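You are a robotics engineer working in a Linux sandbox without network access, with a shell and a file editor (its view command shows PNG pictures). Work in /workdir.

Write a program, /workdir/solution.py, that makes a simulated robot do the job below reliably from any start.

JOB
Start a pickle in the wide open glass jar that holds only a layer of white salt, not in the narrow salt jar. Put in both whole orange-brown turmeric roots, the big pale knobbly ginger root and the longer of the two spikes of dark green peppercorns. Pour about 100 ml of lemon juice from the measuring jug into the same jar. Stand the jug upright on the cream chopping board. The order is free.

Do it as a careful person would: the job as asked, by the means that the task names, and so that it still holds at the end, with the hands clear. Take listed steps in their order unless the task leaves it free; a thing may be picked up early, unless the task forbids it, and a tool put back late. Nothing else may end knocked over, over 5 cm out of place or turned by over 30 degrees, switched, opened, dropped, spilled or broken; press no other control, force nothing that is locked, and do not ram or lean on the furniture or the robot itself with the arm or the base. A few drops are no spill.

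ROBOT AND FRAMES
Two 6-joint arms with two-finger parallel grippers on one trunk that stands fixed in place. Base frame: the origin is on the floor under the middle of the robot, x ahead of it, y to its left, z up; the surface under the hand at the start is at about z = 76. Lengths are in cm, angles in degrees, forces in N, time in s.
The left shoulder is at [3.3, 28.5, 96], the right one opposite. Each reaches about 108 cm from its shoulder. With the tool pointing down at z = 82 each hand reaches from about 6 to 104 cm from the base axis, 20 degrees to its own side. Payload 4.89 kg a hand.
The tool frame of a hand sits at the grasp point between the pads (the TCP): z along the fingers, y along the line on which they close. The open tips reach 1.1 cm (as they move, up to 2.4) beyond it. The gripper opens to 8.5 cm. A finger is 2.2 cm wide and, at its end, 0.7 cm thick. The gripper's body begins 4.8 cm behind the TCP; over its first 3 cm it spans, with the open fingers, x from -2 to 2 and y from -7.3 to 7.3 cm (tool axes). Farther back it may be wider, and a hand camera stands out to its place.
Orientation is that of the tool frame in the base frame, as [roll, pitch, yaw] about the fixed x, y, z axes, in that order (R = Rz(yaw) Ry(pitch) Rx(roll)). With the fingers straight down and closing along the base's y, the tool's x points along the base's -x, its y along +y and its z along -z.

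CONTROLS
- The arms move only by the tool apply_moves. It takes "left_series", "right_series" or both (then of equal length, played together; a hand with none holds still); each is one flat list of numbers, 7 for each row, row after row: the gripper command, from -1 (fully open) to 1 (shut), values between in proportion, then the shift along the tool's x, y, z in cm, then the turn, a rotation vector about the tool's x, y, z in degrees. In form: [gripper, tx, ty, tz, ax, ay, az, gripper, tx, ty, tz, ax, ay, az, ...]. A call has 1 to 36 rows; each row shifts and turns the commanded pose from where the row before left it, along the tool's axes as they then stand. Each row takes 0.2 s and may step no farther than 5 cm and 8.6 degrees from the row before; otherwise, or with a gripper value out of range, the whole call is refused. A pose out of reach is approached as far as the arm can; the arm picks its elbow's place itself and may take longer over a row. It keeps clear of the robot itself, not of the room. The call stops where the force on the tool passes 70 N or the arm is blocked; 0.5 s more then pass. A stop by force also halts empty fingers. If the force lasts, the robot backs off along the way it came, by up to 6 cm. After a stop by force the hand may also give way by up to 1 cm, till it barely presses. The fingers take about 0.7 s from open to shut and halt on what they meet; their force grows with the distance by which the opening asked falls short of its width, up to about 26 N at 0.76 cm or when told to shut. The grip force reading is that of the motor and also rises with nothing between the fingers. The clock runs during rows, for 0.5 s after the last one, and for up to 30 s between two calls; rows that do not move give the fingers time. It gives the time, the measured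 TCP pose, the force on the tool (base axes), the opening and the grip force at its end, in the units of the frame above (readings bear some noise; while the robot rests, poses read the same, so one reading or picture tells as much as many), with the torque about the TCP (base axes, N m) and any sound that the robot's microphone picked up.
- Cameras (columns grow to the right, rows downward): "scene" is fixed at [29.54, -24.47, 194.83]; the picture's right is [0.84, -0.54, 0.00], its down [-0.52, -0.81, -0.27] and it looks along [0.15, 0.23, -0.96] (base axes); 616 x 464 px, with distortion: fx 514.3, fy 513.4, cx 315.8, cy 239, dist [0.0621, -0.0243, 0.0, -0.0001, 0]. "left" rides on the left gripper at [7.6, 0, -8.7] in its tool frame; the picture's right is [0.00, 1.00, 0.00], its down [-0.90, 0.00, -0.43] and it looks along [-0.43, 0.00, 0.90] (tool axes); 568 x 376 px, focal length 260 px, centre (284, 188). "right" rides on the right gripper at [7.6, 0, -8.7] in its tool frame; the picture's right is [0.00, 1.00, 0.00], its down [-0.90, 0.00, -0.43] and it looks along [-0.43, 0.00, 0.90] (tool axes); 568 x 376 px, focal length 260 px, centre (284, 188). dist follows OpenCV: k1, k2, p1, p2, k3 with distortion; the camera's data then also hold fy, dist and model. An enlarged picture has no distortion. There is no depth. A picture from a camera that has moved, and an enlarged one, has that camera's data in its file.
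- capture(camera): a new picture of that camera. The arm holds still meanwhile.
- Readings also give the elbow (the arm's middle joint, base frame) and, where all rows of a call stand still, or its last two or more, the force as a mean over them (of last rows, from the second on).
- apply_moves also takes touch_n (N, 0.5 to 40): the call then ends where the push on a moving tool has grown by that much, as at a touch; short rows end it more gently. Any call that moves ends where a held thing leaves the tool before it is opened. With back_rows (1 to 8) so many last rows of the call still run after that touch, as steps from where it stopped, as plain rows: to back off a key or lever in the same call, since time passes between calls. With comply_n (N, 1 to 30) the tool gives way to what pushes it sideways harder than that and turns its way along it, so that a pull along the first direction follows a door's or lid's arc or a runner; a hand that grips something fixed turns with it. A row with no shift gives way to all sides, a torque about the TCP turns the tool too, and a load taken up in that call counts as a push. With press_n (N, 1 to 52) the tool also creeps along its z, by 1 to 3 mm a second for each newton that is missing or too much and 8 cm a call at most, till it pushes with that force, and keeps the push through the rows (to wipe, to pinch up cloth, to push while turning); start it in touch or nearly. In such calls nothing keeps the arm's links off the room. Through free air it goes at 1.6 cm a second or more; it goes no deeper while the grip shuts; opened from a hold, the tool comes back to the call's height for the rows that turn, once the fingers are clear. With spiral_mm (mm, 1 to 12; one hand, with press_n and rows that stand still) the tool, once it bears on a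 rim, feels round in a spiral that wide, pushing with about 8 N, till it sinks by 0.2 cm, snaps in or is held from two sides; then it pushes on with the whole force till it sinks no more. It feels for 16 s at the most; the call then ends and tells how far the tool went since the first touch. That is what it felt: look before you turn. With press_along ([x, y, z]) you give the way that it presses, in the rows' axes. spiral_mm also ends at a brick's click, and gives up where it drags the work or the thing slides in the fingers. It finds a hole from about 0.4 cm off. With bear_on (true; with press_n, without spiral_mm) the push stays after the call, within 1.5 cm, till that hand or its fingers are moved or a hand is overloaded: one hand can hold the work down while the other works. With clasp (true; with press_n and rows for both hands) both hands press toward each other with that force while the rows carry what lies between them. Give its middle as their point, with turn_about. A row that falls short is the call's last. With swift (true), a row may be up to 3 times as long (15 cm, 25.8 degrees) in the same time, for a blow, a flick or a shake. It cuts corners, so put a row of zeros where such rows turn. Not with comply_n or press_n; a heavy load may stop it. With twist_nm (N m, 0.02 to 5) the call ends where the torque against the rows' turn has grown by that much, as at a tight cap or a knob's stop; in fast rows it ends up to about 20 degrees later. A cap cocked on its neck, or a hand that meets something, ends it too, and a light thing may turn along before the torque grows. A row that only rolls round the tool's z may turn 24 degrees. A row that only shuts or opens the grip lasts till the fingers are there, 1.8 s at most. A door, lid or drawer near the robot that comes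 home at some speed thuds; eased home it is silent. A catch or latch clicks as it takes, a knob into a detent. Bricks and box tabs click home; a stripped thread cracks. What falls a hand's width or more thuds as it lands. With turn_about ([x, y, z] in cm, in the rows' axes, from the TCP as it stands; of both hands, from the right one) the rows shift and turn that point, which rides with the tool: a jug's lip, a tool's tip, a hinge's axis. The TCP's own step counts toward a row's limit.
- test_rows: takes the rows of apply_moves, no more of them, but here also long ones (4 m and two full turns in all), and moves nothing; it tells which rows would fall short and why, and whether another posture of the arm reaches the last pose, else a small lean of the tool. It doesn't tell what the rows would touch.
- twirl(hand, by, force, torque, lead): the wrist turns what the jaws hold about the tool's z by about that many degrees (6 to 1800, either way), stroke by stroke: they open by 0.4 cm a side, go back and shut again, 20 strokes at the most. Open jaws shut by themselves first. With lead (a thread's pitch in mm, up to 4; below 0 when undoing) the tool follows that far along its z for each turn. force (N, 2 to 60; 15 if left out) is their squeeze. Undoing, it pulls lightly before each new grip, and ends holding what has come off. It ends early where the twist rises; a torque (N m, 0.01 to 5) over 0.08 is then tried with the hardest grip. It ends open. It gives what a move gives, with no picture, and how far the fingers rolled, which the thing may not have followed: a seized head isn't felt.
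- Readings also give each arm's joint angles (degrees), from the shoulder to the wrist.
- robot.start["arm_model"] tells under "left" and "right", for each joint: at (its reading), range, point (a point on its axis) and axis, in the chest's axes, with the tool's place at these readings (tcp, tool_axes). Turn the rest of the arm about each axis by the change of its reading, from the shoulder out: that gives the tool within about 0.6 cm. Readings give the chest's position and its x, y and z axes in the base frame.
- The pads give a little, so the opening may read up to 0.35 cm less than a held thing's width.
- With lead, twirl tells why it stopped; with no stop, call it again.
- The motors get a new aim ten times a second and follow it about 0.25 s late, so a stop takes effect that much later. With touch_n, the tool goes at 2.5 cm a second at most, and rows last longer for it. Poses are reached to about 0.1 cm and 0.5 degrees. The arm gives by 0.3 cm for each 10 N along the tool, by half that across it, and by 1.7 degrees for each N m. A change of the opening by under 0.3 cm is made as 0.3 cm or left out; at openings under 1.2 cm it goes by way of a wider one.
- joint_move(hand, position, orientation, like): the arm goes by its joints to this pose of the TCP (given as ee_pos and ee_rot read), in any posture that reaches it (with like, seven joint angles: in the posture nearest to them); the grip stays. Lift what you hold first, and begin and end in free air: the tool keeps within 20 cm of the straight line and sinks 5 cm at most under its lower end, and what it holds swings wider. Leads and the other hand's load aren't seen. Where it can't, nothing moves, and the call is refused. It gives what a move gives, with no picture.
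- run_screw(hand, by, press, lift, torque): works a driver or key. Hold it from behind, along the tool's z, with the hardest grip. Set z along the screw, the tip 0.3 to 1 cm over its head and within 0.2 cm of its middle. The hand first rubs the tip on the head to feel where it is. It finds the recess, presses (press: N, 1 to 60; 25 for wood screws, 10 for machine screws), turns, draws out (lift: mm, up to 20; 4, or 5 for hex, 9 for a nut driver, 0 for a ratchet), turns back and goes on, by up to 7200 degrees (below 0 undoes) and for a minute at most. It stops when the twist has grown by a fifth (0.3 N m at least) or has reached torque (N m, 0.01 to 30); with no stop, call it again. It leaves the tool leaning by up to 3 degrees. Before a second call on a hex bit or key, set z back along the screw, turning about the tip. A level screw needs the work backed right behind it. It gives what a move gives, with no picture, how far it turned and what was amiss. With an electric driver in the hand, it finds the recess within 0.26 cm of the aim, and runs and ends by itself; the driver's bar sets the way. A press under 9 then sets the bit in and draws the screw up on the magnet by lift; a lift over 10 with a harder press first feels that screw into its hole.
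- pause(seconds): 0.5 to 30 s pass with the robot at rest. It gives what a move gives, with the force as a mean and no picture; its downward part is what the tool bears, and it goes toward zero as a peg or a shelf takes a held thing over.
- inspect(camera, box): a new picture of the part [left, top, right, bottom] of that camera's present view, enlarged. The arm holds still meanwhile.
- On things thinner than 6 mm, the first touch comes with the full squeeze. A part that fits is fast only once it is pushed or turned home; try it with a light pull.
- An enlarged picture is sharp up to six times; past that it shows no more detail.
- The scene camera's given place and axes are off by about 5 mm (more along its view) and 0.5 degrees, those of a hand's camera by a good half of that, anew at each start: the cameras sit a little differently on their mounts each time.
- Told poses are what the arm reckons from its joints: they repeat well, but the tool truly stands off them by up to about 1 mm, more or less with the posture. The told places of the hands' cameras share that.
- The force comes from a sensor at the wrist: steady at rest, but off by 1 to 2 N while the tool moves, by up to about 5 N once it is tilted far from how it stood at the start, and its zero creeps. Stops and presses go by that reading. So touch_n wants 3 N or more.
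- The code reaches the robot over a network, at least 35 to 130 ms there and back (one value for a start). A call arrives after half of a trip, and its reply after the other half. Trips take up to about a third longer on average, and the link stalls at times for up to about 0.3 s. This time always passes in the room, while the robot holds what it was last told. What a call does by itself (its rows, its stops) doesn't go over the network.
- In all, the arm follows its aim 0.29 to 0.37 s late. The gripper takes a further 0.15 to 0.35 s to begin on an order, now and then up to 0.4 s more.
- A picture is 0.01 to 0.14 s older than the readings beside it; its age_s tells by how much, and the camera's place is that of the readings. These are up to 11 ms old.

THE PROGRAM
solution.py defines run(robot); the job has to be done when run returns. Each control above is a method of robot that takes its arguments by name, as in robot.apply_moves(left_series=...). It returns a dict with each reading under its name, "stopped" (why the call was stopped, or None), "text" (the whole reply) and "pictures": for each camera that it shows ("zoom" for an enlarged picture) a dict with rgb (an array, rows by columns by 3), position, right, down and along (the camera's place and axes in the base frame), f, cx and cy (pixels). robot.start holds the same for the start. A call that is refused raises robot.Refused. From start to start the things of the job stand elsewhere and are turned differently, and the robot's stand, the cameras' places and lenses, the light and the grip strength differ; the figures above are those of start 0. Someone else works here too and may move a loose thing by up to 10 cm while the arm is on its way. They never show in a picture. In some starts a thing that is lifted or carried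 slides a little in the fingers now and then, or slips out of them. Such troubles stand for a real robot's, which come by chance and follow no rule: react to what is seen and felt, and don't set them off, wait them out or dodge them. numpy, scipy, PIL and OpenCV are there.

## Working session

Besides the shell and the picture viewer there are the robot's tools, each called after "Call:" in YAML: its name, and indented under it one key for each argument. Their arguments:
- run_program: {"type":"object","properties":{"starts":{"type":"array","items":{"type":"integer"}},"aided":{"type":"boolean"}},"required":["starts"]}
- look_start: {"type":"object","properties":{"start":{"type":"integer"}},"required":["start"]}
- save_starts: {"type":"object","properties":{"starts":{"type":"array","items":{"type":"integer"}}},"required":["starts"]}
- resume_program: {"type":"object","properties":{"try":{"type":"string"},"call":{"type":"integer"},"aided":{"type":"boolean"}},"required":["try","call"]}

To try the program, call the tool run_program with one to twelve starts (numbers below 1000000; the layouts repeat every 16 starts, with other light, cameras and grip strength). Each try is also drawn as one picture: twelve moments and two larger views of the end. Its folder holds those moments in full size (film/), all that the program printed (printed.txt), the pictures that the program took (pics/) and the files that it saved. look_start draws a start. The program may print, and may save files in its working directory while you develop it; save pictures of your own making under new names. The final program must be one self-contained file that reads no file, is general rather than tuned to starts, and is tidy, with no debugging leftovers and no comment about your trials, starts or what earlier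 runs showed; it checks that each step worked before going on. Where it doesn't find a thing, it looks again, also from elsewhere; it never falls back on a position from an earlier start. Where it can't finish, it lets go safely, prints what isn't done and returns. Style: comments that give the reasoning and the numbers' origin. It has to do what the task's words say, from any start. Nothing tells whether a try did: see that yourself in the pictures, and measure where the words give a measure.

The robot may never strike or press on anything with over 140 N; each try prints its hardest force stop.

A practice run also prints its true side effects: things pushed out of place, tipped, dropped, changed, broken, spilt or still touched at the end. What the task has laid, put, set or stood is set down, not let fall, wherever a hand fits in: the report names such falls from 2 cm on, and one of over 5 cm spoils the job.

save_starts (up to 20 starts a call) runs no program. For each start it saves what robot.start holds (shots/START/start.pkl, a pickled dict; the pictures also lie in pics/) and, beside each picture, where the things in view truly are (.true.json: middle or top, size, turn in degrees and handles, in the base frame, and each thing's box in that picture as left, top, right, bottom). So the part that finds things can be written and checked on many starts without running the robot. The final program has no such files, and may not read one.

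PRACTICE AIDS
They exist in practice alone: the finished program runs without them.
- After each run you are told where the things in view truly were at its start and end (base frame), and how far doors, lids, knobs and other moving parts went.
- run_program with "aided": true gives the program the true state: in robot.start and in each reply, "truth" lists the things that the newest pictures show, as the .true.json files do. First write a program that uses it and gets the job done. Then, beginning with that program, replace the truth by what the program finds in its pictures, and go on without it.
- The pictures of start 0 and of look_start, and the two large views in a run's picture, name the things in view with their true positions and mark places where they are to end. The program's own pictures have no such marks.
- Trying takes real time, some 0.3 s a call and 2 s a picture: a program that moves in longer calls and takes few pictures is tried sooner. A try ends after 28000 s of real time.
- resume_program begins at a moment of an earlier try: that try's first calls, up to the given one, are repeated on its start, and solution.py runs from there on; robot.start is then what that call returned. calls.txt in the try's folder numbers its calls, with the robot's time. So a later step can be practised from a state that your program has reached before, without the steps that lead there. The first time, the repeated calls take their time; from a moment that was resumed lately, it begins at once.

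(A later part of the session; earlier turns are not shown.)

```bash
cd /workdir && cat dev/p3_vis.py
```

```text
# ------------------------------------------------------------------------------ seeing

YELLOW, RED, LIGHT = 0, 1, 2


class View:
    """A picture as three tints: log G/B (yellow), log R/G (red) and log G (light).

    The tints count from white. The cloth's red checks serve as the reference, which takes
    out the light and the camera's colour cast: they are 0.42 redder than white, 0.04 less
    yellow and 0.65 darker. What is out of sight or behind the fingers reads NaN.
    """

    def __init__(self, picture, hidden=()):
        self.camera = picture
        self.position = np.asarray(picture["position"], float)
        self.rgb = picture["rgb"].astype(np.float32)
        red, green, blue = cv2.split(np.log(cv2.GaussianBlur(self.rgb, (0, 0), 0.7) + 4))
        self.tints = np.dstack([green - blue, red - green, green])
        pinkness = red - 2 * green + blue
        checks = (pinkness > 0.27) & (pinkness < 0.8) & (green > 3.2)
        if checks.mean() > 0.01:
            self.tints -= np.median(self.tints[checks], axis=0) - np.float32([-0.04, 0.42, -0.65])
        blind = np.zeros(green.shape, np.uint8)
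        for points in hidden:
            cv2.fillConvexPoly(blind, cv2.convexHull(self.pixels(points).astype(np.int32)), 1)
        self.tints[blind > 0] = np.nan

    def pixels(self, points):
        camera, offset = self.camera, points - self.position
        depth = np.maximum(offset @ camera["along"], 0.5)
        x, y = offset @ camera["right"] / depth, offset @ camera["down"] / depth
        if camera.get("dist") is not None:
            k1, k2, p1, p2, k3 = camera["dist"]
            r2 = np.minimum(x * x + y * y, 1.5)
            k = 1 + r2 * (k1 + r2 * (k2 + r2 * k3))
            x, y = (x * k + 2 * p1 * x * y + p2 * (r2 + 2 * x * x),
                    y * k + 2 * p2 * x * y + p1 * (r2 + 2 * y * y))
        return np.stack([camera["f"] * x + camera["cx"],
                         camera.get("fy", camera["f"]) * y + camera["cy"]], -1)

    def sample(self, points):
        """The tints at a two-dimensional array of points."""
        where = (self.pixels(points) - 0.5).astype(np.float32)
        return cv2.remap(self.tints, where, None, cv2.INTER_LINEAR, borderValue=(np.nan,) * 3)

    def slide(self, xy, z_from, z_to):
        """Where the line of sight through a point passes another height."""
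        eye = self.position
        return eye[:2] + (xy - eye[:2]) * (eye[2] - z_to) / (eye[2] - z_from)


class Chart:
    """A view redrawn as seen from straight above, true to scale at one height."""

    def __init__(self, view, z, centre, half, cell):
        steps = np.arange(-half, half + cell / 2, cell)
        self.xy = np.stack(np.meshgrid(steps, steps, indexing="ij"), -1) + centre[:2]
        self.cell = cell
        self.yellow, self.red, self.light = cv2.split(view.sample(at_height(self.xy, z)))
        self.seen = np.isfinite(self.light)
        self.checks = (self.red - self.yellow > 0.27) & (self.red - self.yellow < 0.8)

    def disc(self, diameter):
        size = 2 * max(round(diameter / self.cell / 2), 1) + 1
        return cv2.getStructuringElement(cv2.MORPH_ELLIPSE, (size, size))

    def morph(self, mask, operation, diameter):
        return cv2.morphologyEx(mask.astype(np.uint8), operation, self.disc(diameter)) > 0

    def dip(self, values, width):
        """How far values lie under their surroundings, in patches up to a width."""
        values = np.where(self.seen, values, np.float32(-9))
        return cv2.morphologyEx(values, cv2.MORPH_BLACKHAT, self.disc(width)) * self.seen

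    def blobs(self, mask, smallest, largest):
        """The connected patches of a mask whose area in cm^2 lies in a range."""
        count, labels, stats, _ = cv2.connectedComponentsWithStats(mask.astype(np.uint8))
        return [labels == i for i in range(1, count)
                if smallest < stats[i, cv2.CC_STAT_AREA] * self.cell ** 2 < largest]

    def halo(self, blob, width):
        return self.morph(blob, cv2.MORPH_DILATE, 2 * width) & ~blob


@dataclass
class Board:
    centre: np.ndarray
    yaw: float

    def covers(self, xy, margin=0.0):
        local = (xy - self.centre) @ heading(np.array([self.yaw, self.yaw + 90])).T
        return np.all(np.abs(local) < np.array(BOARD_SIZE) / 2 + margin, axis=-1)


@dataclass
class Solid:
    """A root or the spike, lying: its area as seen from above and what it lies on."""
    kind: str
    points: np.ndarray
    thick: np.ndarray       # which of the points belong to the body, not to a thin shoot
    floor: float

    @property
    def centre(self):
        return self.points.mean(0)


def find_board(view, centre, half):
    """Match a pale rectangle with cloth round it; hidden parts count neither way."""
    chart = Chart(view, BOARD_TOP, centre, half + 17, 0.25)
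    pale = (chart.red < 0.1) & (chart.red > -0.2) & (chart.light > -0.8) & (chart.yellow < 0.36)
    pale &= (chart.yellow > 0.07) | chart.morph(pale, cv2.MORPH_OPEN, 6.0)
    vote = pale.astype(np.float32) - chart.checks
    steps = np.arange(-17, 17.1, chart.cell)
    grid = np.stack(np.meshgrid(steps, steps, indexing="ij"), -1)

    def match(yaw):
        board = Board(np.zeros(2), yaw)
        inside, out_to = board.covers(grid), board.covers(grid, 1.5)
        score = cv2.filter2D(vote, -1, (2.0 * inside - out_to) / inside.sum(),
                             borderType=cv2.BORDER_CONSTANT)
        return score.max(), yaw, np.argmax(score)

    rough = max(map(match, range(0, 180, 6)))[1]
    score, yaw, index = max(map(match, range(rough - 4, rough + 5)))
    return Board(chart.xy.reshape(-1, 2)[index], yaw) if score > 0.4 else None


# Area in cm^2 and length in cm. The short spike is 4 cm long, the wanted one 9 cm.
SOLID_SIZE = {"turmeric": (3.5, 14, 3.5, 7.5), "spike": (3.5, 17, 6.3, 12),
              "ginger": (22, 58, 8.5, 14)}


def coloured(chart, kind, on_board):
    """Where a chart has the colour of a kind. The board is as yellow as ginger, but greener."""
    yellow, red, light = chart.yellow, chart.red, chart.light
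    if kind == "turmeric":
        mask = (yellow > 0.33) & (red > 0.17)
    elif kind == "spike":
        mask = (chart.dip(light - yellow, 2.6) > 0.5) & (red < 0.14) & (yellow > 0.08)
    else:
        mask = (yellow > 0.11) & (yellow < 0.45) & (red < 0.2) & (~on_board | (red > 0.06))
    return chart.morph(chart.morph(mask, cv2.MORPH_CLOSE, 0.4), cv2.MORPH_OPEN, 0.4)


def find_solids(view, kind, centre, half, board):
    """The things of a kind that lie on the cloth or the board, nearest to centre first."""
    height = TABLE + THICKNESS[kind] / 2
    chart = Chart(view, height, centre, half + 6, 0.08 if half < 30 else 0.2)
    on_board = board.covers(view.slide(chart.xy, height, BOARD_TOP), 0.3)
    mask = coloured(chart, kind, on_board)
    smallest, largest, shortest, longest = SOLID_SIZE[kind]
    found = []
    for blob in chart.blobs(mask, smallest, largest):
        points = chart.xy[blob]
        length = 2 * cv2.minEnclosingCircle(points.astype(np.float32))[1]
        # Pickles, slices in dishes and the floor have like colours, but no cloth round them.
        around = chart.halo(blob, 2.0)
        on_table = np.mean((chart.checks | on_board)[around]) > 0.3
        if shortest < length < longest and on_table and chart.seen[chart.halo(blob, 0.3)].all():
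            floor = BOARD_TOP if np.mean(on_board[blob]) > 0.4 else TABLE
            thick = chart.morph(blob, cv2.MORPH_OPEN, 0.65 * THICKNESS[kind])[blob]
            found.append(Solid(kind, view.slide(points, height, height + floor - TABLE), thick, floor))
    return sorted(found, key=lambda solid: apart(solid.centre, centre))


def newly_in_jar(before, after, kind, jar):
    """The area in cm^2 on the jar's floor that has taken on a kind's colour."""
    charts = [Chart(view, TABLE + 2.5, jar, 9, 0.08) for view in (before, after)]
    old, new = (coloured(chart, kind, np.False_) for chart in charts)
    return np.sum(new & ~old & (apart(charts[0].xy, jar) < JAR_RADIUS + 0.5)) * 0.08 ** 2


def find_juice(view, centre, half):
    """Rough places of the jug, from the pale yellow disc in it (lemons are far yellower)."""
    chart = Chart(view, TABLE + 5, centre, half + 6, 0.25)
    mask = (chart.yellow > 0.3) & (chart.yellow < 0.65) & (chart.red < 0.15) & (chart.light > -0.6)
    blobs = chart.blobs(chart.morph(mask, cv2.MORPH_OPEN, 3.0), 20, 110)
    return [chart.xy[blob].mean(0) for blob in sorted(blobs, key=np.sum, reverse=True)]


def find_salt(view, centre, half, board):
    """Rough places of jars with salt, the widest white patch first."""
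    chart = Chart(view, TABLE + 1, centre, half + 6, 0.25)
    white = (np.abs(chart.red) < 0.09) & (np.abs(chart.yellow) < 0.08) & (chart.light > -0.6)
    white &= ~board.covers(chart.xy, 1.0)
    solid = chart.morph(chart.morph(white, cv2.MORPH_CLOSE, 0.6), cv2.MORPH_OPEN, 4.0)
    blobs = [blob for blob in chart.blobs(solid, 20, 120)
             if np.mean(chart.checks[chart.halo(blob, 3.0)]) > 0.15]
    return [chart.xy[blob].mean(0) for blob in sorted(blobs, key=np.sum, reverse=True)]


def find_pickle_jars(view, centre, half):
    """Tall bystanders, by their orange lid or yellow filling, as cylinders to keep off."""
    chart = Chart(view, TABLE + 11, centre, half + 10, 0.25)
    mask = chart.morph(chart.morph(chart.yellow > 0.7, cv2.MORPH_CLOSE, 1.0), cv2.MORPH_OPEN, 3.0)
    cylinders = []
    for blob in chart.blobs(mask, 25, 400):
        middle, radius = cv2.minEnclosingCircle(chart.xy[blob].astype(np.float32))
        cylinders.append((*middle, radius + 1.0, TABLE + (21 if radius > 5.5 else 15)))
    return cylinders
```

```bash
cd /workdir && cat dev/p4_glass.py
```

```text
# ---------------------------------------------------------------------- seeing the glass
# Glass hardly shows, but a rim is a thin dark line, clearest in the red channel, in which
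# the cloth's pattern is faint.

JAR_RING, JUG_RING = 5.1, 4.68      # radii of those lines
AROUND = np.arange(-180, 180, 4.0)
OUTWARD = at_height(heading(AROUND), 0.0)


def jug_outline(angle):
    """The radius of the jug's rim by the angle from its spout."""
    return JUG_RING * (1 + 0.205 * np.exp(-(wrap(angle) / 17.5) ** 2))


def juice_radius(level):
    """The jug's inside is a cone; this one agrees with all five marks on its side."""
    return 3.88 + 0.052 * level


def juice_volume(level):
    return np.pi * (juice_radius(level) ** 3 - juice_radius(JUG_FLOOR) ** 3) / (3 * 0.052)


def jug_axes(spout, tilt=0.0):
    """The jug's own axes: x toward the spout, z up along it."""
    return Rotation.from_euler("yz", [tilt, spout], degrees=True).as_matrix()


@dataclass
class Jug:
    foot: np.ndarray        # the middle of its underside
    axes: np.ndarray
    millilitres: float = None

    def at(self, points):
        return self.foot + np.asarray(points) @ self.axes.T


def line_votes(chart):
    return np.minimum(chart.dip(chart.red + chart.light, 0.6) / 0.3, 1)


def find_ring(view, z, radius, near, half):
    """The middle of a dark ring at a height, or None. A part of it may be hidden.

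    Votes just inside and outside the ring count against it, so grainy salt scores nothing.
    """
    chart = Chart(view, z, near, half + radius + 1, 0.07)
    steps = np.arange(-round((radius + 0.8) / chart.cell), round((radius + 0.8) / chart.cell) + 1)
    off = np.abs(np.hypot(*np.meshgrid(steps, steps)) * chart.cell - radius)
    ring, beside = (band / band.sum() for band in (off < 0.12, (off > 0.3) & (off < 0.6)))
    score = cv2.filter2D(line_votes(chart), -1, ring - beside, borderType=cv2.BORDER_CONSTANT)
    in_sight = cv2.filter2D(np.float32(chart.seen), -1, ring, borderType=cv2.BORDER_CONSTANT)
    score *= (apart(chart.xy, near) < half) / np.maximum(in_sight, 0.6)
    best = np.unravel_index(np.argmax(score), score.shape)
    return chart.xy[best] if score[best] > 0.15 else None


def trace(view, points, outward, reach, edge=False):
    """Search across a curve for a dark line or, with edge, for where the yellow ends.

    Returns the points found and how clear each is (0 where the search is out of sight).
    """
    steps = np.arange(-reach - 0.3, reach + 0.3, 0.02)
    across = points[:, None] + steps[:, None] * outward[:, None]
    tints = cv2.blur(view.sample(across), (3, 1))
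    if edge:
        response = (tints[:, 10:-20] - tints[:, 20:-10])[..., YELLOW]
    else:
        red = cv2.blur(tints[..., RED] + tints[..., LIGHT], (7, 1))
        response = np.minimum(red[:, :-30], red[:, 30:]) - red[:, 15:-15]
    response = np.nan_to_num(response)
    return across[np.arange(len(points)), response.argmax(1) + 15], response.max(1)


def find_jar(view, near, half):
    """The wide jar's rim as (x, y, radius), or None. No other rim here is as wide and high.
    The radius is left free: a camera that sits too high or too low makes it seem to differ."""
    best, most = None, 0.4 * len(AROUND)
    for radius in JAR_RING + np.array([0, -0.15, 0.15]):
        centre = find_ring(view, JAR_RIM, radius, near, half)
        if centre is None:
            continue
        ring = np.append(centre, radius)
        for reach in (0.3, 0.15):
            curve = at_height(ring[:2], JAR_RIM) + ring[2] * OUTWARD
            points, clear = trace(view, curve, OUTWARD, reach)
            fit = least_squares(lambda p: np.append(apart(points[clear > 0.08], p) - p[2], p[2] - radius),
                                ring, loss="cauchy", f_scale=0.05)
            ring = fit.x
        on_ring = np.sum(np.abs(fit.fun) < 0.08)
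        NOTE('find_jar',on_ring,fit.x)
        if on_ring > most:
            best, most = ring, on_ring
    return best


def camera_error(looks):
    """How far a hand's camera sits off its told place, in the tool frame.

    Each look is (tool axes, told place, rim as found). From whichever side, the rim is
    truly in one place and of its known size. The mount is good to about 0.5 cm.
    """
    def misfit(p):
        off = [0.1 * p[:3]]
        for axes, told, ring in looks:
            eye = told + axes @ p[:3]
            scale = (eye[2] - JAR_RIM) / (told[2] - JAR_RIM)
            off += [eye[:2] + scale * (ring[:2] - told[:2]) - p[3:], [2 * (scale * ring[2] - JAR_RING)]]
        return np.concatenate(off)

    return least_squares(misfit, [0, 0, 0, *looks[0][2][:2]]).x[:3]


def find_jug(view, near, half, floor):
    """The standing jug, or None. Its spout is where the rim leaves the ring, and opposite
    to that the handle's bend shows as a dark patch 7.6 cm from the axis."""
    centre = find_ring(view, floor + JUG_RIM, JUG_RING, near, half)
    if centre is None:
        return None
    chart = Chart(view, floor + JUG_RIM, centre, 10, 0.07)
    votes = cv2.GaussianBlur(line_votes(chart), (0, 0), 1.5)
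    shifts = np.array(list(product(np.arange(-0.3, 0.35, 0.1), repeat=2)))
    bend = np.array([[-7.6, y, JUG_RIM - 1.3] for y in np.linspace(-0.8, 0.8, 8)])
    model = np.concatenate([jug_outline(AROUND)[:, None] * OUTWARD + JUG_RIM * UP, bend])

    def match(spout):
        points = Jug(at_height(centre, floor), jug_axes(spout)).at(model)
        seen_at = view.slide(points[:, :2], points[:, 2:], floor + JUG_RIM) + shifts[:, None]
        cells = np.round((seen_at - chart.xy[0, 0]) / chart.cell).astype(int)
        scores = votes[tuple(np.clip(cells, 0, len(votes) - 1).T)].sum(0)
        return scores.max(), spout, np.argmax(scores)

    _, spout, shift = max(map(match, AROUND))
    return measure_jug(view, Jug(at_height(centre + shifts[shift], floor), jug_axes(spout)))


def measure_jug(view, guess):
    """Fit a standing jug's place, turn and filling to its rim and the juice's edge, or None.

    Only the part of the edge that is seen through the mouth counts, as the wall bends the
    light. The unknowns are the jug's shift, its turn and the juice's level.
    """
    def moved(p):
        return Jug(guess.foot + p[:3], jug_axes(p[3]) @ guess.axes, juice_volume(p[4]))

    def from_axis(jug, points, level):
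        """Where the points are seen at a level of the jug, in its own frame."""
        seen_at = view.slide(points[:, :2], points[:, 2:], jug.foot[2] + level)
        return (seen_at - jug.foot[:2]) @ jug.axes[:2, :2]

    def trace_juice(jug, level, reach):
        ring = jug.at(level * UP) + juice_radius(level) * OUTWARD
        points, clear = trace(view, ring, OUTWARD, reach, edge=True)
        return points, clear * (apart(from_axis(jug, ring, JUG_RIM), [0, 0]) < JUG_RING - 0.5)

    def misfit(p, rim, edge):
        rim, edge = from_axis(moved(p), rim, JUG_RIM), from_axis(moved(p), edge, p[4])
        off = np.concatenate([apart(rim, [0, 0]) - jug_outline(bearing(rim.T)),
                              apart(edge, [0, 0]) - juice_radius(p[4])])
        return np.append(np.arctan(off / 0.1), p[:4] / [2, 2, 0.3, 20])     # strays count little

    p = np.zeros(5)
    p[4] = max(np.arange(0.6, 10.6, 0.2), key=lambda level: trace_juice(guess, level, 0.1)[1].sum())
    for reach in (0.4, 0.4, 0.2):
        jug = moved(p)
        outline = jug.at(jug_outline(AROUND)[:, None] * OUTWARD + JUG_RIM * UP)
        rim, rim_clear = trace(view, outline, OUTWARD @ jug.axes.T, reach)
        edge, edge_clear = trace_juice(jug, p[4], reach)
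        rim, edge = rim[rim_clear > 0.15], edge[edge_clear > 0.12]
        fit = least_squares(misfit, p, args=(rim, edge))
        p = fit.x
    close = np.abs(fit.fun[:-4]) < 0.7
    NOTE('measure_jug',len(rim),close[:len(rim)].sum(),len(edge),close[len(rim):].sum(),p,juice_volume(p[4]),rim=rim,edge=edge)
    return moved(p) if close[:len(rim)].sum() >= 32 and close[len(rim):].sum() >= 10 else None
```

```bash
cd /workdir && cat dev/p5_plan.py dev/p6_arms.py
```

```text
# ---------------------------------------------------------------------------- planning


def look_pose(hand, point, yaw, distance):
    """The tool pointing at a point from a distance: the camera then has it over the fingers."""
    poses = leaning_out(hand, make_pose(point, point[2], yaw))
    poses[:, :3] -= distance * axes_of(poses)[:, :, 2]
    return first_in_reach(hand, poses)


def pinches(solid):
    """Ways to pinch a lying thing from above, as (cost, place, yaw, width), the best first.

    The pads should meet it opposite each other, across its body: pressed between thin tips
    it pops out. Its width should change little just beside them. Long things are taken by
    an end, so that they can hang.
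    """
    pad, beside, overhang, found = 22, 4, 6, []          # in strips of 1 mm
    for yaw in range(-180, 180, 10):
        frame = heading(np.array([yaw, yaw + 90]))
        ahead, across = ((solid.points - solid.centre) @ frame.T).T
        strip = np.round((ahead - ahead.min()) * 10).astype(int) + beside + overhang
        sides = np.full((4, strip.max() + beside + 1), -9.0)
        for row, (sign, part) in enumerate(product((1, -1), (slice(None), solid.thick))):
            np.maximum.at(sides[row], strip[part], sign * across[part])
        for first in range(beside, sides.shape[1] - pad - beside + 1, 2):
            under = sides[:, first:first + pad]
            left, body_left, right, body_right = under.max(1)
            width, body = left + right, body_left + body_right
            if width > 6 or body < 0:
                continue
            tail = (first - beside - overhang) / 10
            middle = ahead.min() + tail + pad / 20
            a, b = (np.flatnonzero(side > side.max() - 0.12) for side in under[::2])
            skew = max(a[0] - b[-1], b[0] - a[-1], 0) / 10 / width
            wider = sides[::2, first - beside:first + pad + beside].max(1).sum() - width
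            cost = 3 * skew + 2 * wider + 0.6 * body + 1.8 * min(width - body, 1.2)
            if solid.kind == "turmeric":
                cost += 0.8 * abs(middle)
            else:
                # What sticks out behind the pads could catch on them as the thing is let go.
                cost += 0.6 * abs(tail - (1.0 if solid.kind == "spike" else 0.0))
                cost += 0.7 * max(np.ptp(across) - 2.0, 0)
            found.append((cost, solid.centre + [middle, (left - right) / 2] @ frame, yaw, width))
    return sorted(found, key=lambda pinch: pinch[0])


@dataclass
class Load:
    """What a hand holds: its points in the tool frame and the width between the pads."""
    points: np.ndarray
    width: float

    def with_hand(self, opened=0.0):
        return np.concatenate([hand_points(self.width + opened), self.points])


LET_GO = 1.6    # opening added to drop a thing; more would keep the knuckles out of the jar


def lowerings(load):
    """Ways to lower a load into the jar, as (cost, lean, TCP from the rim's middle at yaw 0).

    The ginger and the spike are as long as the mouth is wide, so the hand leans back till
    they hang. Only the fingers fit in; they go as deep as 0.8 cm of room to the glass allows.
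    """
    shifts = np.array(list(product(np.arange(-6, 2.1, 0.4), np.arange(-3, 3.1, 0.4))))
    found = []
    for lean in (0, 15, 30, 45, 60, 70):
        pose = make_pose((0, 0), 0, 0, (-lean, 0))
        thing, hand = to_base(pose, load.points), to_base(pose, hand_points(load.width + LET_GO))
        play = JAR_MOUTH - apart(thing, -shifts[:, None]).max(1)
        radius = apart(hand, -shifts[:, None])
        over_glass = (radius > JAR_MOUTH - 0.8) & (radius < JAR_RADIUS + 1.0)
        height = np.where(over_glass, 0.8 - hand[:, 2], -np.inf).max(1)
        height = np.maximum(height, TABLE + 5 - JAR_RIM - thing[:, 2].min())   # over the rest
        cost = 3 * np.maximum(1.9 - play, 0) + 0.3 * (height + thing[:, 2].min()) + 0.005 * lean
        best = np.argmin(cost)
        if play[best] > 0.5:
            found.append((cost[best], lean, np.append(shifts[best], height[best])))
    return sorted(found, key=lambda way: way[0])


def lowering_poses(load, jar, lean, offset, yaw):
    """The pose with the load 3 cm over the rim, and the one at which it is let go."""
    place = jar + offset[:2] @ heading(np.array([yaw, yaw + 90]))
    low = make_pose(place, JAR_RIM + offset[2], yaw, -lean * heading(yaw))
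    return raised(low, JAR_RIM + 3 - to_base(low, load.with_hand())[:, 2].min()), low


def plan_lowering(hand, load, jar, obstacles):
    """The best (cost, lean, offset, yaw) that the arm reaches with room to spare, or None."""
    found = []
    for (cost, lean, offset), yaw in product(lowerings(load), range(-180, 180, 15)):
        poses = np.array([look_pose(hand, at_height(jar, JAR_RIM), yaw, 13),
                          *lowering_poses(load, jar, lean, offset, yaw)])
        spare = slack(hand, *poses)
        if spare > 2 and room(hand, poses, load.with_hand(), obstacles).min() > 2.5:
            found.append((cost + 0.06 * max(20 - spare, 0), lean, offset, yaw))
    return min(found, key=lambda way: way[0], default=None)


@dataclass
class Pick:
    hand: str
    hover: np.ndarray
    grasp: np.ndarray
    opening: float
    load: Load


def plan_picks(solid, poses_now, obstacles):
    """Picks that are within reach and free, the best first. Staying near where a hand is
    counts a little, so that a second look does not upset the choice without need."""
    outline = cv2.convexHull(solid.points.astype(np.float32))[:, 0]
    body = np.concatenate([at_height(outline, solid.floor + share * THICKNESS[solid.kind])
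                           for share in (0.2, 0.8)])
    found = []
    for (cost, place, yaw, width), hand, lean in product(pinches(solid)[:80], HANDS, (0, 20)):
        opening = min(max(width + 3.0, 4.5), 8.5)
        grasp = make_pose(place, 0, yaw, lean * heading(yaw))
        grasp[:3] -= (fingertip(width) - 0.6) * at_height(axes_of(grasp)[:2, 2], 0.0)
        grasp[2] = solid.floor + 0.25 - to_base(grasp, hand_points(min(width, 3.0)))[:, 2].min()
        hover = look_pose(hand, grasp[:3], yaw, 9.0)
        spare = slack(hand, hover, grasp)
        if spare < 1:
            continue
        free = room(hand, np.linspace(hover, grasp, 4), hand_points(opening), obstacles).min()
        now = poses_now[hand]
        cost += (0.03 * max(15 - spare, 0) + 0.4 * max(3.5 - free, 0) + 0.02 * lean
                 + min(0.05 * apart(now, hover) + 0.01 * abs(wrap(now[5] - yaw)), 0.5))
        if free > 0.8:
            found.append((cost, Pick(hand, hover, grasp, opening, Load(to_tool(grasp, body), width))))
    return [pick for _, pick in sorted(found, key=lambda entry: entry[0])]


# Pinched across its handle, the full jug pivots between the pads. So the hand comes from
# above and clamps the handle's back and the wall behind it, which are 4 cm apart. The fingers
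# lean with the cone-shaped wall, or the jug would sag by that angle on its way. A hold is the
# hand's pose in the jug's own frame; the camera may be on either side.
HOLDS = [make_pose((-6.25, 0), 9.1, yaw, lean=(3.5, 0)) for yaw in (90, -90)]
JUG_GAP, JUG_OPENING = 3.95, 6.5
ABOVE_HOLD = 7.0        # from there the open fingers are 2.5 cm over the rim
LIP = np.array([JUG_LIP, 0, JUG_RIM])


def hand_on(jug, hold):
    return pose_from(jug.at(hold[:3]), jug.axes @ axes_of(hold))


def jug_in(pose, hold):
    axes = axes_of(pose) @ axes_of(hold).T
    return Jug(pose[:3] - axes @ hold[:3], axes)


def jug_load(hold):
    rings = [radius * OUTWARD[::6] + z * UP
             for radius, z in ((4.1, 0), (4.35, 4), (4.6, 8), (JUG_RADIUS, JUG_RIM))]
    return Load(to_tool(hold, np.concatenate([*rings, [LIP, [-JUG_HANDLE, 0, 2]]])), JUG_GAP)


def kept_at(tilt):
    """The millilitres that stay in the jug at a tilt. The flow dies down while the surface
    still stands 0.8 cm over the lip (from the jug's marks after pours of this duration)."""
    level = np.arange(JUG_FLOOR, JUG_RIM, 0.05) + 0.025
    radius, angle = juice_radius(level), np.radians(tilt)
    shore = JUG_LIP + ((level - JUG_RIM) * np.cos(angle) - 0.8) / np.sin(angle)
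    wet = np.arccos(np.clip(shore / radius, -1, 1))
    return np.sum(radius ** 2 * (wet - np.sin(2 * wet) / 2)) * 0.05


def tilt_to_keep(millilitres):
    tilts = np.arange(85.0, 5.0, -1.0)
    return np.interp(millilitres, [kept_at(tilt) for tilt in tilts], tilts)


def pour_pose(jar, spout, hold, tilt):
    """The jug tilted with its lip over the jar's middle, since a thin stream curls 2 cm back
    and a full one leaps as far ahead. The heights keep its belly 1.5 cm over the rim."""
    above = np.interp(tilt, [0, 20, 35, 45, 55, 65, 80], [14, 13, 8, 5.6, 4.2, 3.2, 2.4])
    axes = jug_axes(spout, tilt)
    return hand_on(Jug(at_height(jar, JAR_RIM + above) - axes @ LIP, axes), hold)


def peek_pose(pose):
    """The pose moved back so that the camera, not the jug, is over what the jug was over."""
    return pose + [*(7 * heading(pose[5])), 1, 0, 0, 0]


def plan_pours(hand, hold, jar, board, last_tilt, obstacles):
    """Headings of the spout from which the whole pour is in reach, as (cost, heading).
    The jug's rim shows best if the camera sees it against the table, not the dark floor."""
    found = []
    for spout in range(-180, 180, 10):
        poses = [pour_pose(jar, spout, hold, tilt) for tilt in np.linspace(0, last_tilt, 9)]
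        poses = np.array([peek_pose(poses[0]), *poses])
        joints = solve_arm(hand, poses)[0]
        spare = joint_slack(joints).min()
        if spare > 2 and np.abs(np.diff(joints, axis=0)).max() < 60:
            free = room(hand, poses, jug_load(hold).with_hand(), obstacles).min()
            backdrop = abs(wrap(spout + hold[5] / 2 - bearing(board.centre - jar)))
            if free > 2.5:
                found.append((max(25 - spare, 0) + 3 * max(6 - free, 0) + backdrop / 12, spout))
    return sorted(found)


def plan_stands(hand, hold, board, obstacles):
    """Places for the jug on the board's centre line, as (cost, jug), the best first.
    The board's far end has a slot and a red spike on it, so the jug keeps to the middle."""
    outward = heading(board.yaw) * np.sign(heading(board.yaw) @ board.centre)
    carried, found = jug_load(hold).with_hand(JUG_OPENING - JUG_GAP), []
    for shift, spout in product((-3, -4.5, -6, -7.5), range(-180, 180, 15)):
        jug = Jug(at_height(board.centre + shift * outward, BOARD_TOP), jug_axes(spout))
        pose = hand_on(jug, hold)
        poses = np.array([pose, raised(pose, ABOVE_HOLD), peek_pose(raised(pose, ABOVE_HOLD))])
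        spare = slack(hand, *poses)
        if spare > 1 and room(hand, poses, carried, obstacles).min() > 2:
            found.append((max(20 - spare, 0) - 2 * (shift + 3), jug))
    return sorted(found, key=lambda stand: stand[0])


# ------------------------------------------------------------------------------ moving

OPEN = 8.5


class Arms:
    """Sends rows and takes pictures; keeps the commanded pose and opening of each hand."""

    def __init__(self, robot):
        self.robot = robot
        self.reading = robot.start
        self.start_pose = {hand: self.measured(hand) for hand in HANDS}
        self.pose = dict(self.start_pose)
        self.opening = dict.fromkeys(HANDS, OPEN)
        self.camera_shift = {}

    def measured(self, hand):
        axes = Rotation.from_euler("xyz", self.reading[f"{hand}_ee_rot"], degrees=True)
        return pose_from(self.reading[f"{hand}_ee_pos"], axes.as_matrix())

    def gap(self, hand):
        return self.reading[f"{hand}_finger_gap"]

    def wait(self, seconds):
        self.reading = self.robot.pause(seconds=seconds)

    def play(self, hand, poses, **options):
        """One row from each pose to the next. False if the hand stopped or fell short."""
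        axes = axes_of(poses)
        back = np.swapaxes(axes[:-1], 1, 2)
        rows = np.column_stack([
            np.full(len(back), 1 - 2 * self.opening[hand] / OPEN),
            np.einsum("nij,nj->ni", back, np.diff(poses[:, :3], axis=0)),
            Rotation.from_matrix(back @ axes[1:]).as_rotvec(degrees=True)])
        for first in range(0, len(rows), 36):
            series = {f"{hand}_series": rows[first:first + 36].ravel().tolist()}
            self.reading = self.robot.apply_moves(**series, **options)
            aim, there = poses[min(first + 36, len(rows))], self.measured(hand)
            if self.reading["stopped"] or not alike(aim, there, 1.5, 4):
                self.pose[hand] = there
                return False
            self.pose[hand] = aim.copy()
        return True

    def follow(self, hand, route, gently=False):
        """Along waypoints that begin at the hand. Gently, for the juice, is half as fast,
        in legs that each start and end softly within one call."""
        if not gently:
            return self.play(hand, along_path(route, 4.5, 8.0))
        poses = along_path(route, 2.4, 6.0)
        legs = int(np.ceil((len(poses) - 1) / 29))
        cuts = np.linspace(0, len(poses) - 1, legs + 1).round().astype(int)
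        return all(self.play(hand, along_path(poses[a:b + 1], 2.4, 6.0, eased=True))
                   for a, b in zip(cuts, cuts[1:]))

    def line(self, hand, goal, step=2.0, touch=None):
        """Straight to a pose near by; with touch (N), only until the hand meets something."""
        start = self.pose[hand]
        goal = np.append(goal[:5], start[5] + wrap(goal[5] - start[5]))
        options = {"touch_n": touch} if touch else {}
        return self.play(hand, along_path([start, goal], step, 7.0), **options)

    def set_fingers(self, hand, opening):
        """Opening 0 grips with the full force. The second row lets the fingers settle."""
        self.opening[hand] = float(np.clip(opening, 0, OPEN))
        self.play(hand, np.array([self.pose[hand]] * 3))

    def hidden(self, hand, load):
        """Convex pieces that cover the gripper and its load in the hand's own camera."""
        half = self.gap(hand) / 2
        tip = fingertip(2 * half)
        pad = list(product((-1.5, 1.5), (half - 0.3, half + 1.8), (tip + 0.4, tip - 4.2)))
        links = [(x, y, z) for x in (-2.3, 2.3) for y, z in (
            (half - 0.3, tip - 3.8), (half + 3.5, tip - 4.3), (7.6, tip - 9.3), (0.3, -7))]
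        pieces = [np.array(piece) * [1, side, 1] for piece in (pad, links) for side in (-1, 1)]
        pieces.append(np.array(list(product((-2.3, 2.3), (-4, 4), (-4.5, -7)))))
        if load is not None:
            pieces.append(np.concatenate([load.points + 0.6 * d for d in (*np.eye(3), *-np.eye(3))]))
        return [to_base(self.measured(hand), piece) for piece in pieces]

    def scene(self):
        return View(self.robot.capture(camera="scene")["pictures"]["scene"])

    def look(self, hand, load=None, around=None):
        """A view from a hand's camera; with around (points), enlarged till they fill it."""
        self.wait(0.5)      # the picture is older than the readings, so the hand must rest
        pose = self.measured(hand)
        if around is None:
            picture = self.robot.capture(camera=hand)["pictures"][hand]
        else:
            first = self.robot.start["pictures"][hand]
            size = np.array(first["rgb"].shape[1::-1])
            corners = View(first).pixels(to_base(self.start_pose[hand], to_tool(pose, around)))
            span = size * np.clip((np.ptp(corners, axis=0) / size).max(), 1 / 6, 1)
            corner = np.clip((corners.min(0) + corners.max(0) - span) / 2, 0, size - span)
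            box = [int(value) for value in (*corner, *(corner + span))]
            picture = self.robot.inspect(camera=hand, box=box)["pictures"]["zoom"]
        position = picture["position"] + axes_of(pose) @ self.camera_shift.get(hand, np.zeros(3))
        return View({**picture, "position": position}, self.hidden(hand, load))
```

```bash
cd /workdir && cat dev/p7_job.py
```

```text
# ------------------------------------------------------------------- finding the things

WORK_CENTRE, WORK_HALF = np.array([62.0, -10.0]), 45.0      # what the two hands reach
LOOKOUTS = [(42, 5), (65, 18), (85, 8), (88, -18), (64, -10), (66, -38), (42, -28)]
MOVED = 12.0        # someone may shift a thing by 10 cm; it is looked for this far round


def around(centre, top):
    ring = centre[:2] + 9 * heading(np.arange(0, 360, 30))
    return np.concatenate([at_height(ring, TABLE), at_height(ring, top)])


class Cell:
    """What is known about the table, and the ways of getting about and looking at it."""

    def __init__(self, robot):
        self.arms = Arms(robot)
        self.hand = None            # the one that is not parked
        self.load = None            # what it holds
        self.hold = None            # how it holds the jug, if that is its load
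        self.board = self.jar = self.jug = None
        self.bystanders = []
        self.hints = {}             # kind -> places where such a thing was last seen

    def obstacles(self, jar=True, jug=True):
        found = list(self.bystanders)
        if jar and self.jar is not None:
            found.append((*self.jar, JAR_RADIUS, JAR_RIM))
        if jug and self.jug is not None and self.hold is None:
            for along, radius in ((0.4, JUG_LIP - 0.4), (2 - JUG_HANDLE, 2.0)):
                x, y, top = self.jug.at([along, 0, JUG_RIM])
                found.append((x, y, radius, top))
        return found

    def travel(self, hand, goal):
        if self.hand != hand:
            self.park()
        self.hand = hand
        carried = self.load.with_hand() if self.load else hand_points(OPEN)
        juice = self.hold is not None
        # A root that slipped out over the jug could not be fished out again.
        not_over = self.jug.foot if self.load and not juice else None
        route = find_route(hand, self.arms.pose[hand], goal, carried, self.obstacles(), juice, not_over)
        if route is None:
            raise Trouble(f"there is no free way for the {hand} arm")
        if not self.arms.follow(hand, route, gently=juice):
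            raise Trouble(f"the {hand} hand stopped on its way: {self.arms.reading['stopped']}")

    def park(self):
        if self.hand:
            self.travel(self.hand, PARKED[self.hand])
        self.hand = None

    def look_poses(self, hand, point, distance):
        poses = [look_pose(hand, point, yaw, distance) for yaw in range(-180, 180, 20)]
        return [pose for pose in poses if slack(hand, pose) > 3
                and room(hand, pose[None], hand_points(OPEN), self.obstacles()).min() > 2]

    def hover_over(self, place, z, distance):
        """Bring an empty hand over a point, the one at work if it reaches well; or say no."""
        options = [(np.hypot(*pose[3:5]) + 0.05 * abs(wrap(pose[5] - self.arms.pose[hand][5]))
                    + 12 * (hand != self.hand) + 0.1 * apart(place, SHOULDER[hand]), hand, pose)
                   for hand in HANDS
                   for pose in self.look_poses(hand, at_height(place[:2], z), distance)]
        if options:
            _, hand, pose = min(options, key=lambda option: option[0])
            self.arms.opening[hand] = OPEN
            self.travel(hand, pose)
        return bool(options)

    def behind_glass(self, view, solid):
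        """Whether a thing is seen in or through a jar or the jug, where colours mislead."""
        sight = np.linspace(at_height(solid.centre, solid.floor), view.position, 200)
        return any(np.any((apart(sight, [x, y]) < radius) & (sight[:, 2] < top))
                   for x, y, radius, top in self.obstacles())

    def solids(self, view, kind, centre, half):
        return [solid for solid in find_solids(view, kind, centre, half, self.board)
                if not self.behind_glass(view, solid)]

    def guesses(self, view, kind, centre, half):
        """Places where a view from afar suggests a thing of a kind."""
        if kind == "board":
            return [board.centre for board in [find_board(view, centre, half)] if board]
        if kind == "jar":
            return find_salt(view, centre, half, self.board)
        if kind == "jug":
            return find_juice(view, centre, half)
        places = [solid.centre for solid in self.solids(view, kind, centre, half)]
        if kind == "spike" and half == WORK_HALF:   # too thin for the scene camera to be sure
            places.append(self.board.centre)
        return places

    def leads(self, kind):
        """Where to look: where it was last seen, where a new scene picture suggests it, and
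        where a hand's camera does from high over each part of the table."""
        while self.hints.get(kind):
            yield self.hints[kind].pop(0)
        self.park()
        yield from self.guesses(self.arms.scene(), kind, WORK_CENTRE, WORK_HALF)
        for place in np.array(LOOKOUTS, float):
            if self.hover_over(place, TABLE, 32):
                yield from self.guesses(self.arms.look(self.hand), kind, place, 22)

    def search(self, kind):
        """Follow the leads till a close look confirms one."""
        # The looks are from as near as shows the whole thing and its surroundings.
        z, distance = {"jar": (JAR_RIM, 13), "jug": (TABLE + JUG_RIM, 14)}.get(kind, (TABLE, 20))
        for place in self.leads(kind):
            for _ in range(3):
                found = self.hover_over(place, z, distance) and self.sight(kind, place)
                if not found:
                    break
                thing, seen_at = found
                if kind not in ("jar", "jug") or apart(seen_at, place) < 3:
                    return thing
                place = seen_at     # glass is measured well only from straight above
        raise Trouble(f"the {kind} is nowhere in sight")

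    def sight(self, kind, place):
        """From where the hand is: the thing near a place and where it is, or None."""
        hand = self.hand
        if kind == "jar":
            for box in (around(place, JAR_RIM), None):
                self.jar_view = self.arms.look(hand, self.load, box)
                ring = find_jar(self.jar_view, place, MOVED)
                if ring is not None:
                    return ring, ring[:2]
        elif kind == "jug":
            for box in (around(place, TABLE + JUG_RIM), None):
                view = self.arms.look(hand, None, box)
                jug = find_jug(view, place, MOVED, TABLE)
                if jug and self.board.covers(jug.foot[:2]):
                    jug = find_jug(view, jug.foot, 3, BOARD_TOP)
                if jug:
                    return jug, jug.foot[:2]
        else:
            view = self.arms.look(hand, self.load)
            board = find_board(view, place if kind == "board" else self.board.centre, MOVED)
            if kind == "board":
                return board and (board, board.centre)
            self.board = board or self.board
            for solid in self.solids(view, kind, place, MOVED + 2):
                return solid, solid.centre
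        return None

    def align_camera(self, hand):
        """Two looks at the jar, with the wrist turned as far between them as it can be."""
        poses = self.look_poses(hand, at_height(self.jar, JAR_RIM), 13)
        pairs = [(a, b) for a, b in product(poses, poses) if abs(wrap(a[5] - b[5])) > 110]
        looks = []
        for pose in min(pairs, default=(), key=lambda pair: (
                abs(wrap(pair[0][5] - self.arms.pose[hand][5])) - 2 * abs(wrap(pair[0][5] - pair[1][5])))):
            self.travel(hand, pose)
            found = self.sight("jar", self.jar)
            if found:
                looks.append((axes_of(self.arms.measured(hand)), self.jar_view.position, found[0]))
                self.jar = found[1]
        shift = camera_error(looks) if len(looks) == 2 else None
        DBG(self,'align',hand,shift,[l[2] for l in looks])
        if shift is not None and np.linalg.norm(shift) < 1.2:    # else the jar moved in between
            self.arms.camera_shift[hand] = shift

    def survey(self):
        """Find the board, the jar and the jug, and take hints of the rest."""
        for hand in HANDS:
            self.hand = hand
            self.park()
        view = self.arms.scene()
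        self.bystanders = find_pickle_jars(view, WORK_CENTRE, WORK_HALF)
        self.board = find_board(view, WORK_CENTRE, WORK_HALF) or self.search("board")
        for kind in ("jar", "jug"):
            self.hints[kind] = self.guesses(view, kind, WORK_CENTRE, WORK_HALF)
        self.jar = self.search("jar")[:2]
        for hand in sorted(HANDS, key=lambda hand: hand != self.hand):
            if hand not in self.arms.camera_shift:
                self.align_camera(hand)
        self.jug = self.search("jug")
        for kind in THICKNESS:
            self.hints[kind] = self.guesses(view, kind, WORK_CENTRE, WORK_HALF)
        DBG(self,'survey',self.jar,self.jug.foot,self.jug.millilitres,self.board,self.hints)


# ----------------------------------------------------------------------------- the job

ENOUGH_ML = 90.0    # a top-up of less than 10 ml would be no more than a dribble


class Job(Cell):
    """The steps. Each raises Trouble if a check fails, and may be begun again after recover."""

    def __init__(self, robot):
        super().__init__(robot)
        self.surveyed = False
        self.taken_from = None      # the pick or the standing jug, to undo it by
        self.full = None            # millilitres in the jug before any were poured
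        self.poured = 0.0
        self.last_tilt = None       # of the latest pour

    # ---- roots and spike

    def put_in(self, kind):
        self.take(kind)
        try:
            self.lower_into_jar(kind)
        except Trouble:
            self.hints[kind].insert(0, self.taken_from.grasp[:2] if self.holding() else
                                    self.arms.pose[self.hand][:2])
            raise

    def holding(self):
        return self.load is not None and self.arms.gap(self.hand) > 0.4

    def choose_pick(self, solid):
        for pick in plan_picks(solid, self.arms.pose, self.obstacles())[:40]:
            if plan_lowering(pick.hand, pick.load, self.jar, self.obstacles(jar=False)):
                return pick
        raise Trouble(f"no hand can take the {solid.kind} to the jar")

    def take(self, kind):
        arms, solid = self.arms, self.search(kind)
        self.hints[kind].insert(0, solid.centre)
        for _ in range(5):      # plan anew after each look, till the hand is where it starts
            pick = self.choose_pick(solid)
            if alike(arms.pose[pick.hand], pick.hover, 2.5, 25):
                break
            arms.opening[pick.hand] = OPEN
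            self.travel(pick.hand, pick.hover)
            found = self.sight(kind, solid.centre)
            solid = found[0] if found else self.search(kind)
            self.hints[kind][:int(bool(found))] = [solid.centre]
        else:
            raise Trouble(f"the {kind} is not where it was after each look")
        hand = pick.hand
        DBG(self,'pick',kind,hand,pick.grasp,pick.load.width)
        arms.opening[hand] = pick.opening
        arms.line(hand, pick.hover)
        if not arms.line(hand, pick.grasp, 0.5, touch=5) and arms.pose[hand][2] > pick.grasp[2] + 0.5:
            raise Trouble(f"the fingers met something above the {kind}")
        arms.set_fingers(hand, 0)
        self.load, self.taken_from = pick.load, pick
        self.load.width = arms.gap(hand)
        DBG(self,'gripped',arms.gap(hand))
        # A poor grip shows within the first 2 cm, from where the thing has no far to fall.
        for pose in (raised(pick.grasp, 1.5), pick.hover):
            if not arms.line(hand, pose, 1.5) or not self.holding():
                raise Trouble(f"the {kind} did not come up with the hand")
        DBG(self,'lifted',arms.gap(hand))
        if kind != "turmeric" and abs(arms.gap(hand) - self.load.width) > 0.5:
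            raise Trouble(f"the {kind} turned in the fingers")
        self.load.width = arms.gap(hand)
        self.hints[kind].pop(0)

    def see_jar_again(self):
        """True if the jar is where it was thought to be; either way that is now known."""
        found = self.sight("jar", self.jar)
        if not found:
            raise Trouble("the jar is not in sight")
        before, self.jar = self.jar, found[1]
        return apart(before, self.jar) < 2.0

    def lower_into_jar(self, kind):
        arms, hand, load = self.arms, self.hand, self.load
        for _ in range(3):
            way = plan_lowering(hand, load, self.jar, self.obstacles(jar=False))
            if way is None:
                raise Trouble(f"the {hand} hand does not reach into the jar")
            look = look_pose(hand, at_height(self.jar, JAR_RIM), way[3], 13)
            self.travel(hand, look)
            if self.see_jar_again():
                break
        before = self.jar_view
        over, low = lowering_poses(load, self.jar, *way[1:])
        DBG(self,'lower',*way)
        self.travel(hand, over)
        # A touch near the end is the fingers on the rim or the thing on the others: it is in.
        arms.line(hand, low, 0.5, touch=4)
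        DBG(self,'low',arms.gap(hand),arms.pose[hand][2]-low[2])
        inside = arms.pose[hand][2] < low[2] + 1.5
        if inside and self.holding():
            arms.set_fingers(hand, arms.gap(hand) + LET_GO)
            self.load = None
        arms.line(hand, over)
        if self.holding():
            raise Trouble(f"the {kind} met the jar's rim")
        self.load = None
        arms.set_fingers(hand, OPEN)
        self.travel(hand, look)
        self.see_jar_again()
        DBG(self,'new area',newly_in_jar(before, self.jar_view, kind, self.jar))
        if newly_in_jar(before, self.jar_view, kind, self.jar) < SOLID_SIZE[kind][0] / 4:
            raise Trouble(f"the {kind} does not show in the jar")

    # ---- the jug

    def jug_gets(self, hand, hold, start, goal):
        carried = jug_load(hold).with_hand()
        return find_route(hand, start, goal, carried, self.obstacles(jug=False), upright=True)

    def choose_stand(self, hand, hold, start):
        """The best (cost, standing jug) on the board to which there is a way, or None."""
        for cost, stand in plan_stands(hand, hold, self.board, self.obstacles(jug=False))[:12]:
            if self.jug_gets(hand, hold, start, peek_pose(raised(hand_on(stand, hold), ABOVE_HOLD))):
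                return cost, stand
        return None

    def choose_pour(self, hand, hold, start):
        """The best (cost, heading of the spout) to which there is a way, or None. It costs
        extra if the jug would have to change hands to get to the board afterwards."""
        last_tilt = tilt_to_keep(self.full - WANTED_ML) + 8
        pours = plan_pours(hand, hold, self.jar, self.board, last_tilt, self.obstacles(False, False))
        options = []
        for cost, spout in pours[:5]:
            peek = peek_pose(pour_pose(self.jar, spout, hold, 0))
            if self.jug_gets(hand, hold, start, peek):
                onward = self.choose_stand(hand, hold, peek)
                options.append((cost + min(onward[0] if onward else 30, 30), spout))
        return min(options, default=None)

    def choose_hold(self, purpose):
        """The hand and hold that suit a purpose best: choose_pour or choose_stand."""
        options = []
        for hand, hold in product(HANDS, HOLDS):
            grasp = hand_on(self.jug, hold)
            poses = np.linspace(grasp, raised(grasp, ABOVE_HOLD), 3)
            spare = slack(hand, *poses)
            free = room(hand, poses, hand_points(JUG_OPENING), self.obstacles(jug=False)).min()
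            way = spare > 1 and free > 0.8 and purpose(hand, hold, raised(grasp, 3))
            if way:
                options.append((max(20 - spare, 0) + 5 * max(4 - free, 0) + way[0], hand, hold))
        if not options:
            raise Trouble("no hand can take the jug where it has to go")
        return min(options, key=lambda option: option[0])[1:]

    def find_standing_jug(self):
        """Measure the jug from above, and with that how much has been poured."""
        self.hints["jug"] = [self.jug.foot[:2]]
        self.jug = self.search("jug")
        if self.last_tilt is None:
            self.full = self.jug.millilitres
        self.poured = self.full - self.jug.millilitres
        DBG(self,'jug',self.jug.foot,bearing(self.jug.axes[:,0]),self.jug.millilitres,self.poured)

    def take_jug(self, purpose):
        arms = self.arms
        hand, hold = self.choose_hold(purpose)
        arms.opening[hand] = JUG_OPENING
        self.travel(hand, raised(hand_on(self.jug, hold), ABOVE_HOLD))
        seen = measure_jug(arms.look(hand), self.jug)
        DBG(self,'approach',hand,hold[5],seen and (seen.foot-self.jug.foot,wrap(bearing(seen.axes[:,0])-bearing(self.jug.axes[:,0])),seen.millilitres))
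        if seen is None or apart(seen.foot, self.jug.foot) > 1.0:
            raise Trouble("the jug is not where it was")
        self.jug.foot[:2] = seen.foot[:2]
        grasp = hand_on(self.jug, hold)
        arms.line(hand, raised(grasp, ABOVE_HOLD))
        if not arms.line(hand, grasp, 0.5, touch=5):
            raise Trouble("the fingers met the jug's rim or handle")
        arms.set_fingers(hand, 0)
        self.check_clamp()
        self.load, self.hold, self.taken_from = jug_load(hold), hold, self.jug
        arms.follow(hand, [grasp, raised(grasp, 3)], gently=True)
        self.check_clamp()

    def check_clamp(self):
        """A jug that has slid down to the handle's bend, and can pivot there, shows in the gap."""
        DBG(self,'clamp',self.arms.gap(self.hand),INHAND(self))
        if abs(self.arms.gap(self.hand) - JUG_GAP) > 0.2:
            raise Trouble("the fingers are not flat on the jug's handle and wall")

    def bring_over_jar(self):
        """Returns the heading of the spout."""
        for _ in range(3):
            way = self.choose_pour(self.hand, self.hold, self.arms.pose[self.hand])
            if way is None:
                break
            self.travel(self.hand, peek_pose(pour_pose(self.jar, way[1], self.hold, 0)))
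            if self.see_jar_again():
                self.travel(self.hand, pour_pose(self.jar, way[1], self.hold, 0))
                return way[1]
        raise Trouble("the jug cannot be brought over the jar")

    def tip(self, spout, tilts):
        poses = [pour_pose(self.jar, spout, self.hold, tilt) for tilt in tilts]
        return self.arms.play(self.hand, np.array([self.arms.pose[self.hand], *poses]))

    def pour_once(self, spout):
        """Tilt till the jug can keep only what is to stay. The flowing part is one call, so
        that the link cannot stall it: 3 s on the way, 2.4 s to run off, and briskly back."""
        now, last = self.full - self.poured, tilt_to_keep(self.full - WANTED_ML)
        if self.last_tilt is not None:      # a top-up: add the tilt that the last pour lacked
            last += np.clip(self.last_tilt - tilt_to_keep(now), 0, 2.5)
        dry = tilt_to_keep(now) - 10
        if not self.tip(spout, np.linspace(0, dry, 17)[1:]):
            done = False
        else:
            self.last_tilt = last
            done = self.tip(spout, [*np.linspace(dry, last, 16), *[last] * 12, *np.linspace(last, dry, 8)])
        DBG(self,'poured',spout,now,last,INHAND(self))
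        tilt = np.degrees(np.arccos(np.clip(jug_in(self.arms.pose[self.hand], self.hold).axes[2, 2], -1, 1)))
        if not (self.tip(spout, np.linspace(tilt, 0, 21)[1:]) and done):
            raise Trouble("the arm was stopped while it poured")

    def pour(self):
        for _ in range(4):
            self.find_standing_jug()
            if self.poured >= ENOUGH_ML:
                return
            self.take_jug(self.choose_pour)
            spout = self.bring_over_jar()
            self.check_clamp()
            self.pour_once(spout)
            # If this hand does not reach the board, the other one takes over from the table.
            self.set_jug_down(self.bring_over_board() or self.taken_from)
        raise Trouble(f"only {self.poured:.0f} ml have run out")

    def bring_over_board(self):
        """Returns the jug as it is to stand there, or None if this hand does not reach."""
        for _ in range(3):
            way = self.choose_stand(self.hand, self.hold, self.arms.pose[self.hand])
            if way is None:
                break
            self.travel(self.hand, peek_pose(raised(hand_on(way[1], self.hold), ABOVE_HOLD)))
            found = self.sight("board", self.board.centre)
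            self.board = found[0] if found else self.board
            DBG(self,'board',found,way[1].foot,INHAND(self))
            if self.board.covers(way[1].foot[:2], -5.5):
                return way[1]
        return None

    def set_jug_down(self, stand):
        """Lower it till it bears on something, which must be at the height expected."""
        arms, hand = self.arms, self.hand
        pose = hand_on(stand, self.hold)
        self.travel(hand, raised(pose, 3))
        touched = not arms.line(hand, raised(pose, -1), 0.15, touch=4)
        DBG(self,'set',touched,arms.pose[hand][2]-pose[2],arms.reading[hand+'_force'],INHAND(self))
        if not touched or not -0.5 < arms.pose[hand][2] - pose[2] < 2.5:
            arms.line(hand, raised(pose, 3), 0.5)
            raise Trouble("the jug did not touch down where it should")
        RELEASE(self)
        arms.set_fingers(hand, JUG_OPENING)
        self.load = self.hold = None
        self.jug = stand
        arms.line(hand, raised(pose, ABOVE_HOLD), 1.0)
        WATCH(self)

    def jug_is_on_board(self):
        self.find_standing_jug()
        self.board = find_board(self.arms.look(self.hand), self.board.centre, MOVED) or self.board
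        return self.board.covers(self.jug.foot[:2], -4.0)       # the radius of its foot

    def stand_jug(self):
        if self.jug_is_on_board():
            return
        self.take_jug(self.choose_stand)
        stand = self.bring_over_board()
        if stand is None:
            raise Trouble("the jug cannot be brought over the board")
        self.set_jug_down(stand)
        if not self.jug_is_on_board():
            raise Trouble("the jug does not stand wholly on the board")

    # ---- when a step fails

    def recover(self):
        """Put back what is still held, and draw the hand up into free air."""
        arms, hand = self.arms, self.hand
        if hand is None:
            return
        if self.holding() and self.hold is not None:
            self.set_jug_down(self.taken_from)
        elif self.holding():
            if apart(arms.pose[hand], self.taken_from.grasp) > 1:
                self.travel(hand, self.taken_from.hover)
            arms.line(hand, raised(self.taken_from.grasp, 0.1), 0.5, touch=4)
        self.load = self.hold = None
        if arms.opening[hand] == 0:
            arms.set_fingers(hand, arms.gap(hand) + 2.5)
        low = to_base(arms.pose[hand], hand_points(OPEN))[:, 2].min()
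        arms.line(hand, raised(arms.pose[hand], np.clip(JAR_RIM + 1 - low, 0, 9)))


def attempt(job, step, *arguments):
    """Try a step a few times; after a failure, look over the whole table again first."""
    for _ in range(4):
        try:
            if not job.surveyed:
                job.survey()
                job.surveyed = True
            step(*arguments)
            return True
        except (Trouble, job.arms.robot.Refused) as trouble:
            print(f"Trouble: {trouble}.")
            job.surveyed = False
            try:
                job.recover()
            except (Trouble, job.arms.robot.Refused) as trouble:
                print(f"Trouble while letting go: {trouble}.")
    return False


def run(robot):
    job = Job(robot)
    # The solids go in first, so that they splash nothing; the big ginger last, so that each
    # of the others can be seen to have arrived.
    steps = [("the first turmeric root into the jar", job.put_in, "turmeric"),
             ("the second turmeric root into the jar", job.put_in, "turmeric"),
             ("the long pepper spike into the jar", job.put_in, "spike"),
             ("the ginger root into the jar", job.put_in, "ginger"),
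             ("100 ml of juice into the jar", job.pour),
             ("the jug onto the board", job.stand_jug),
             ("the hands clear", job.park)]
    undone = [name for name, *step in steps if not attempt(job, *step)]
    print("Not done: " + "; ".join(undone) + "." if undone else
          f"Done; {job.poured:.0f} ml of juice were poured.")
```

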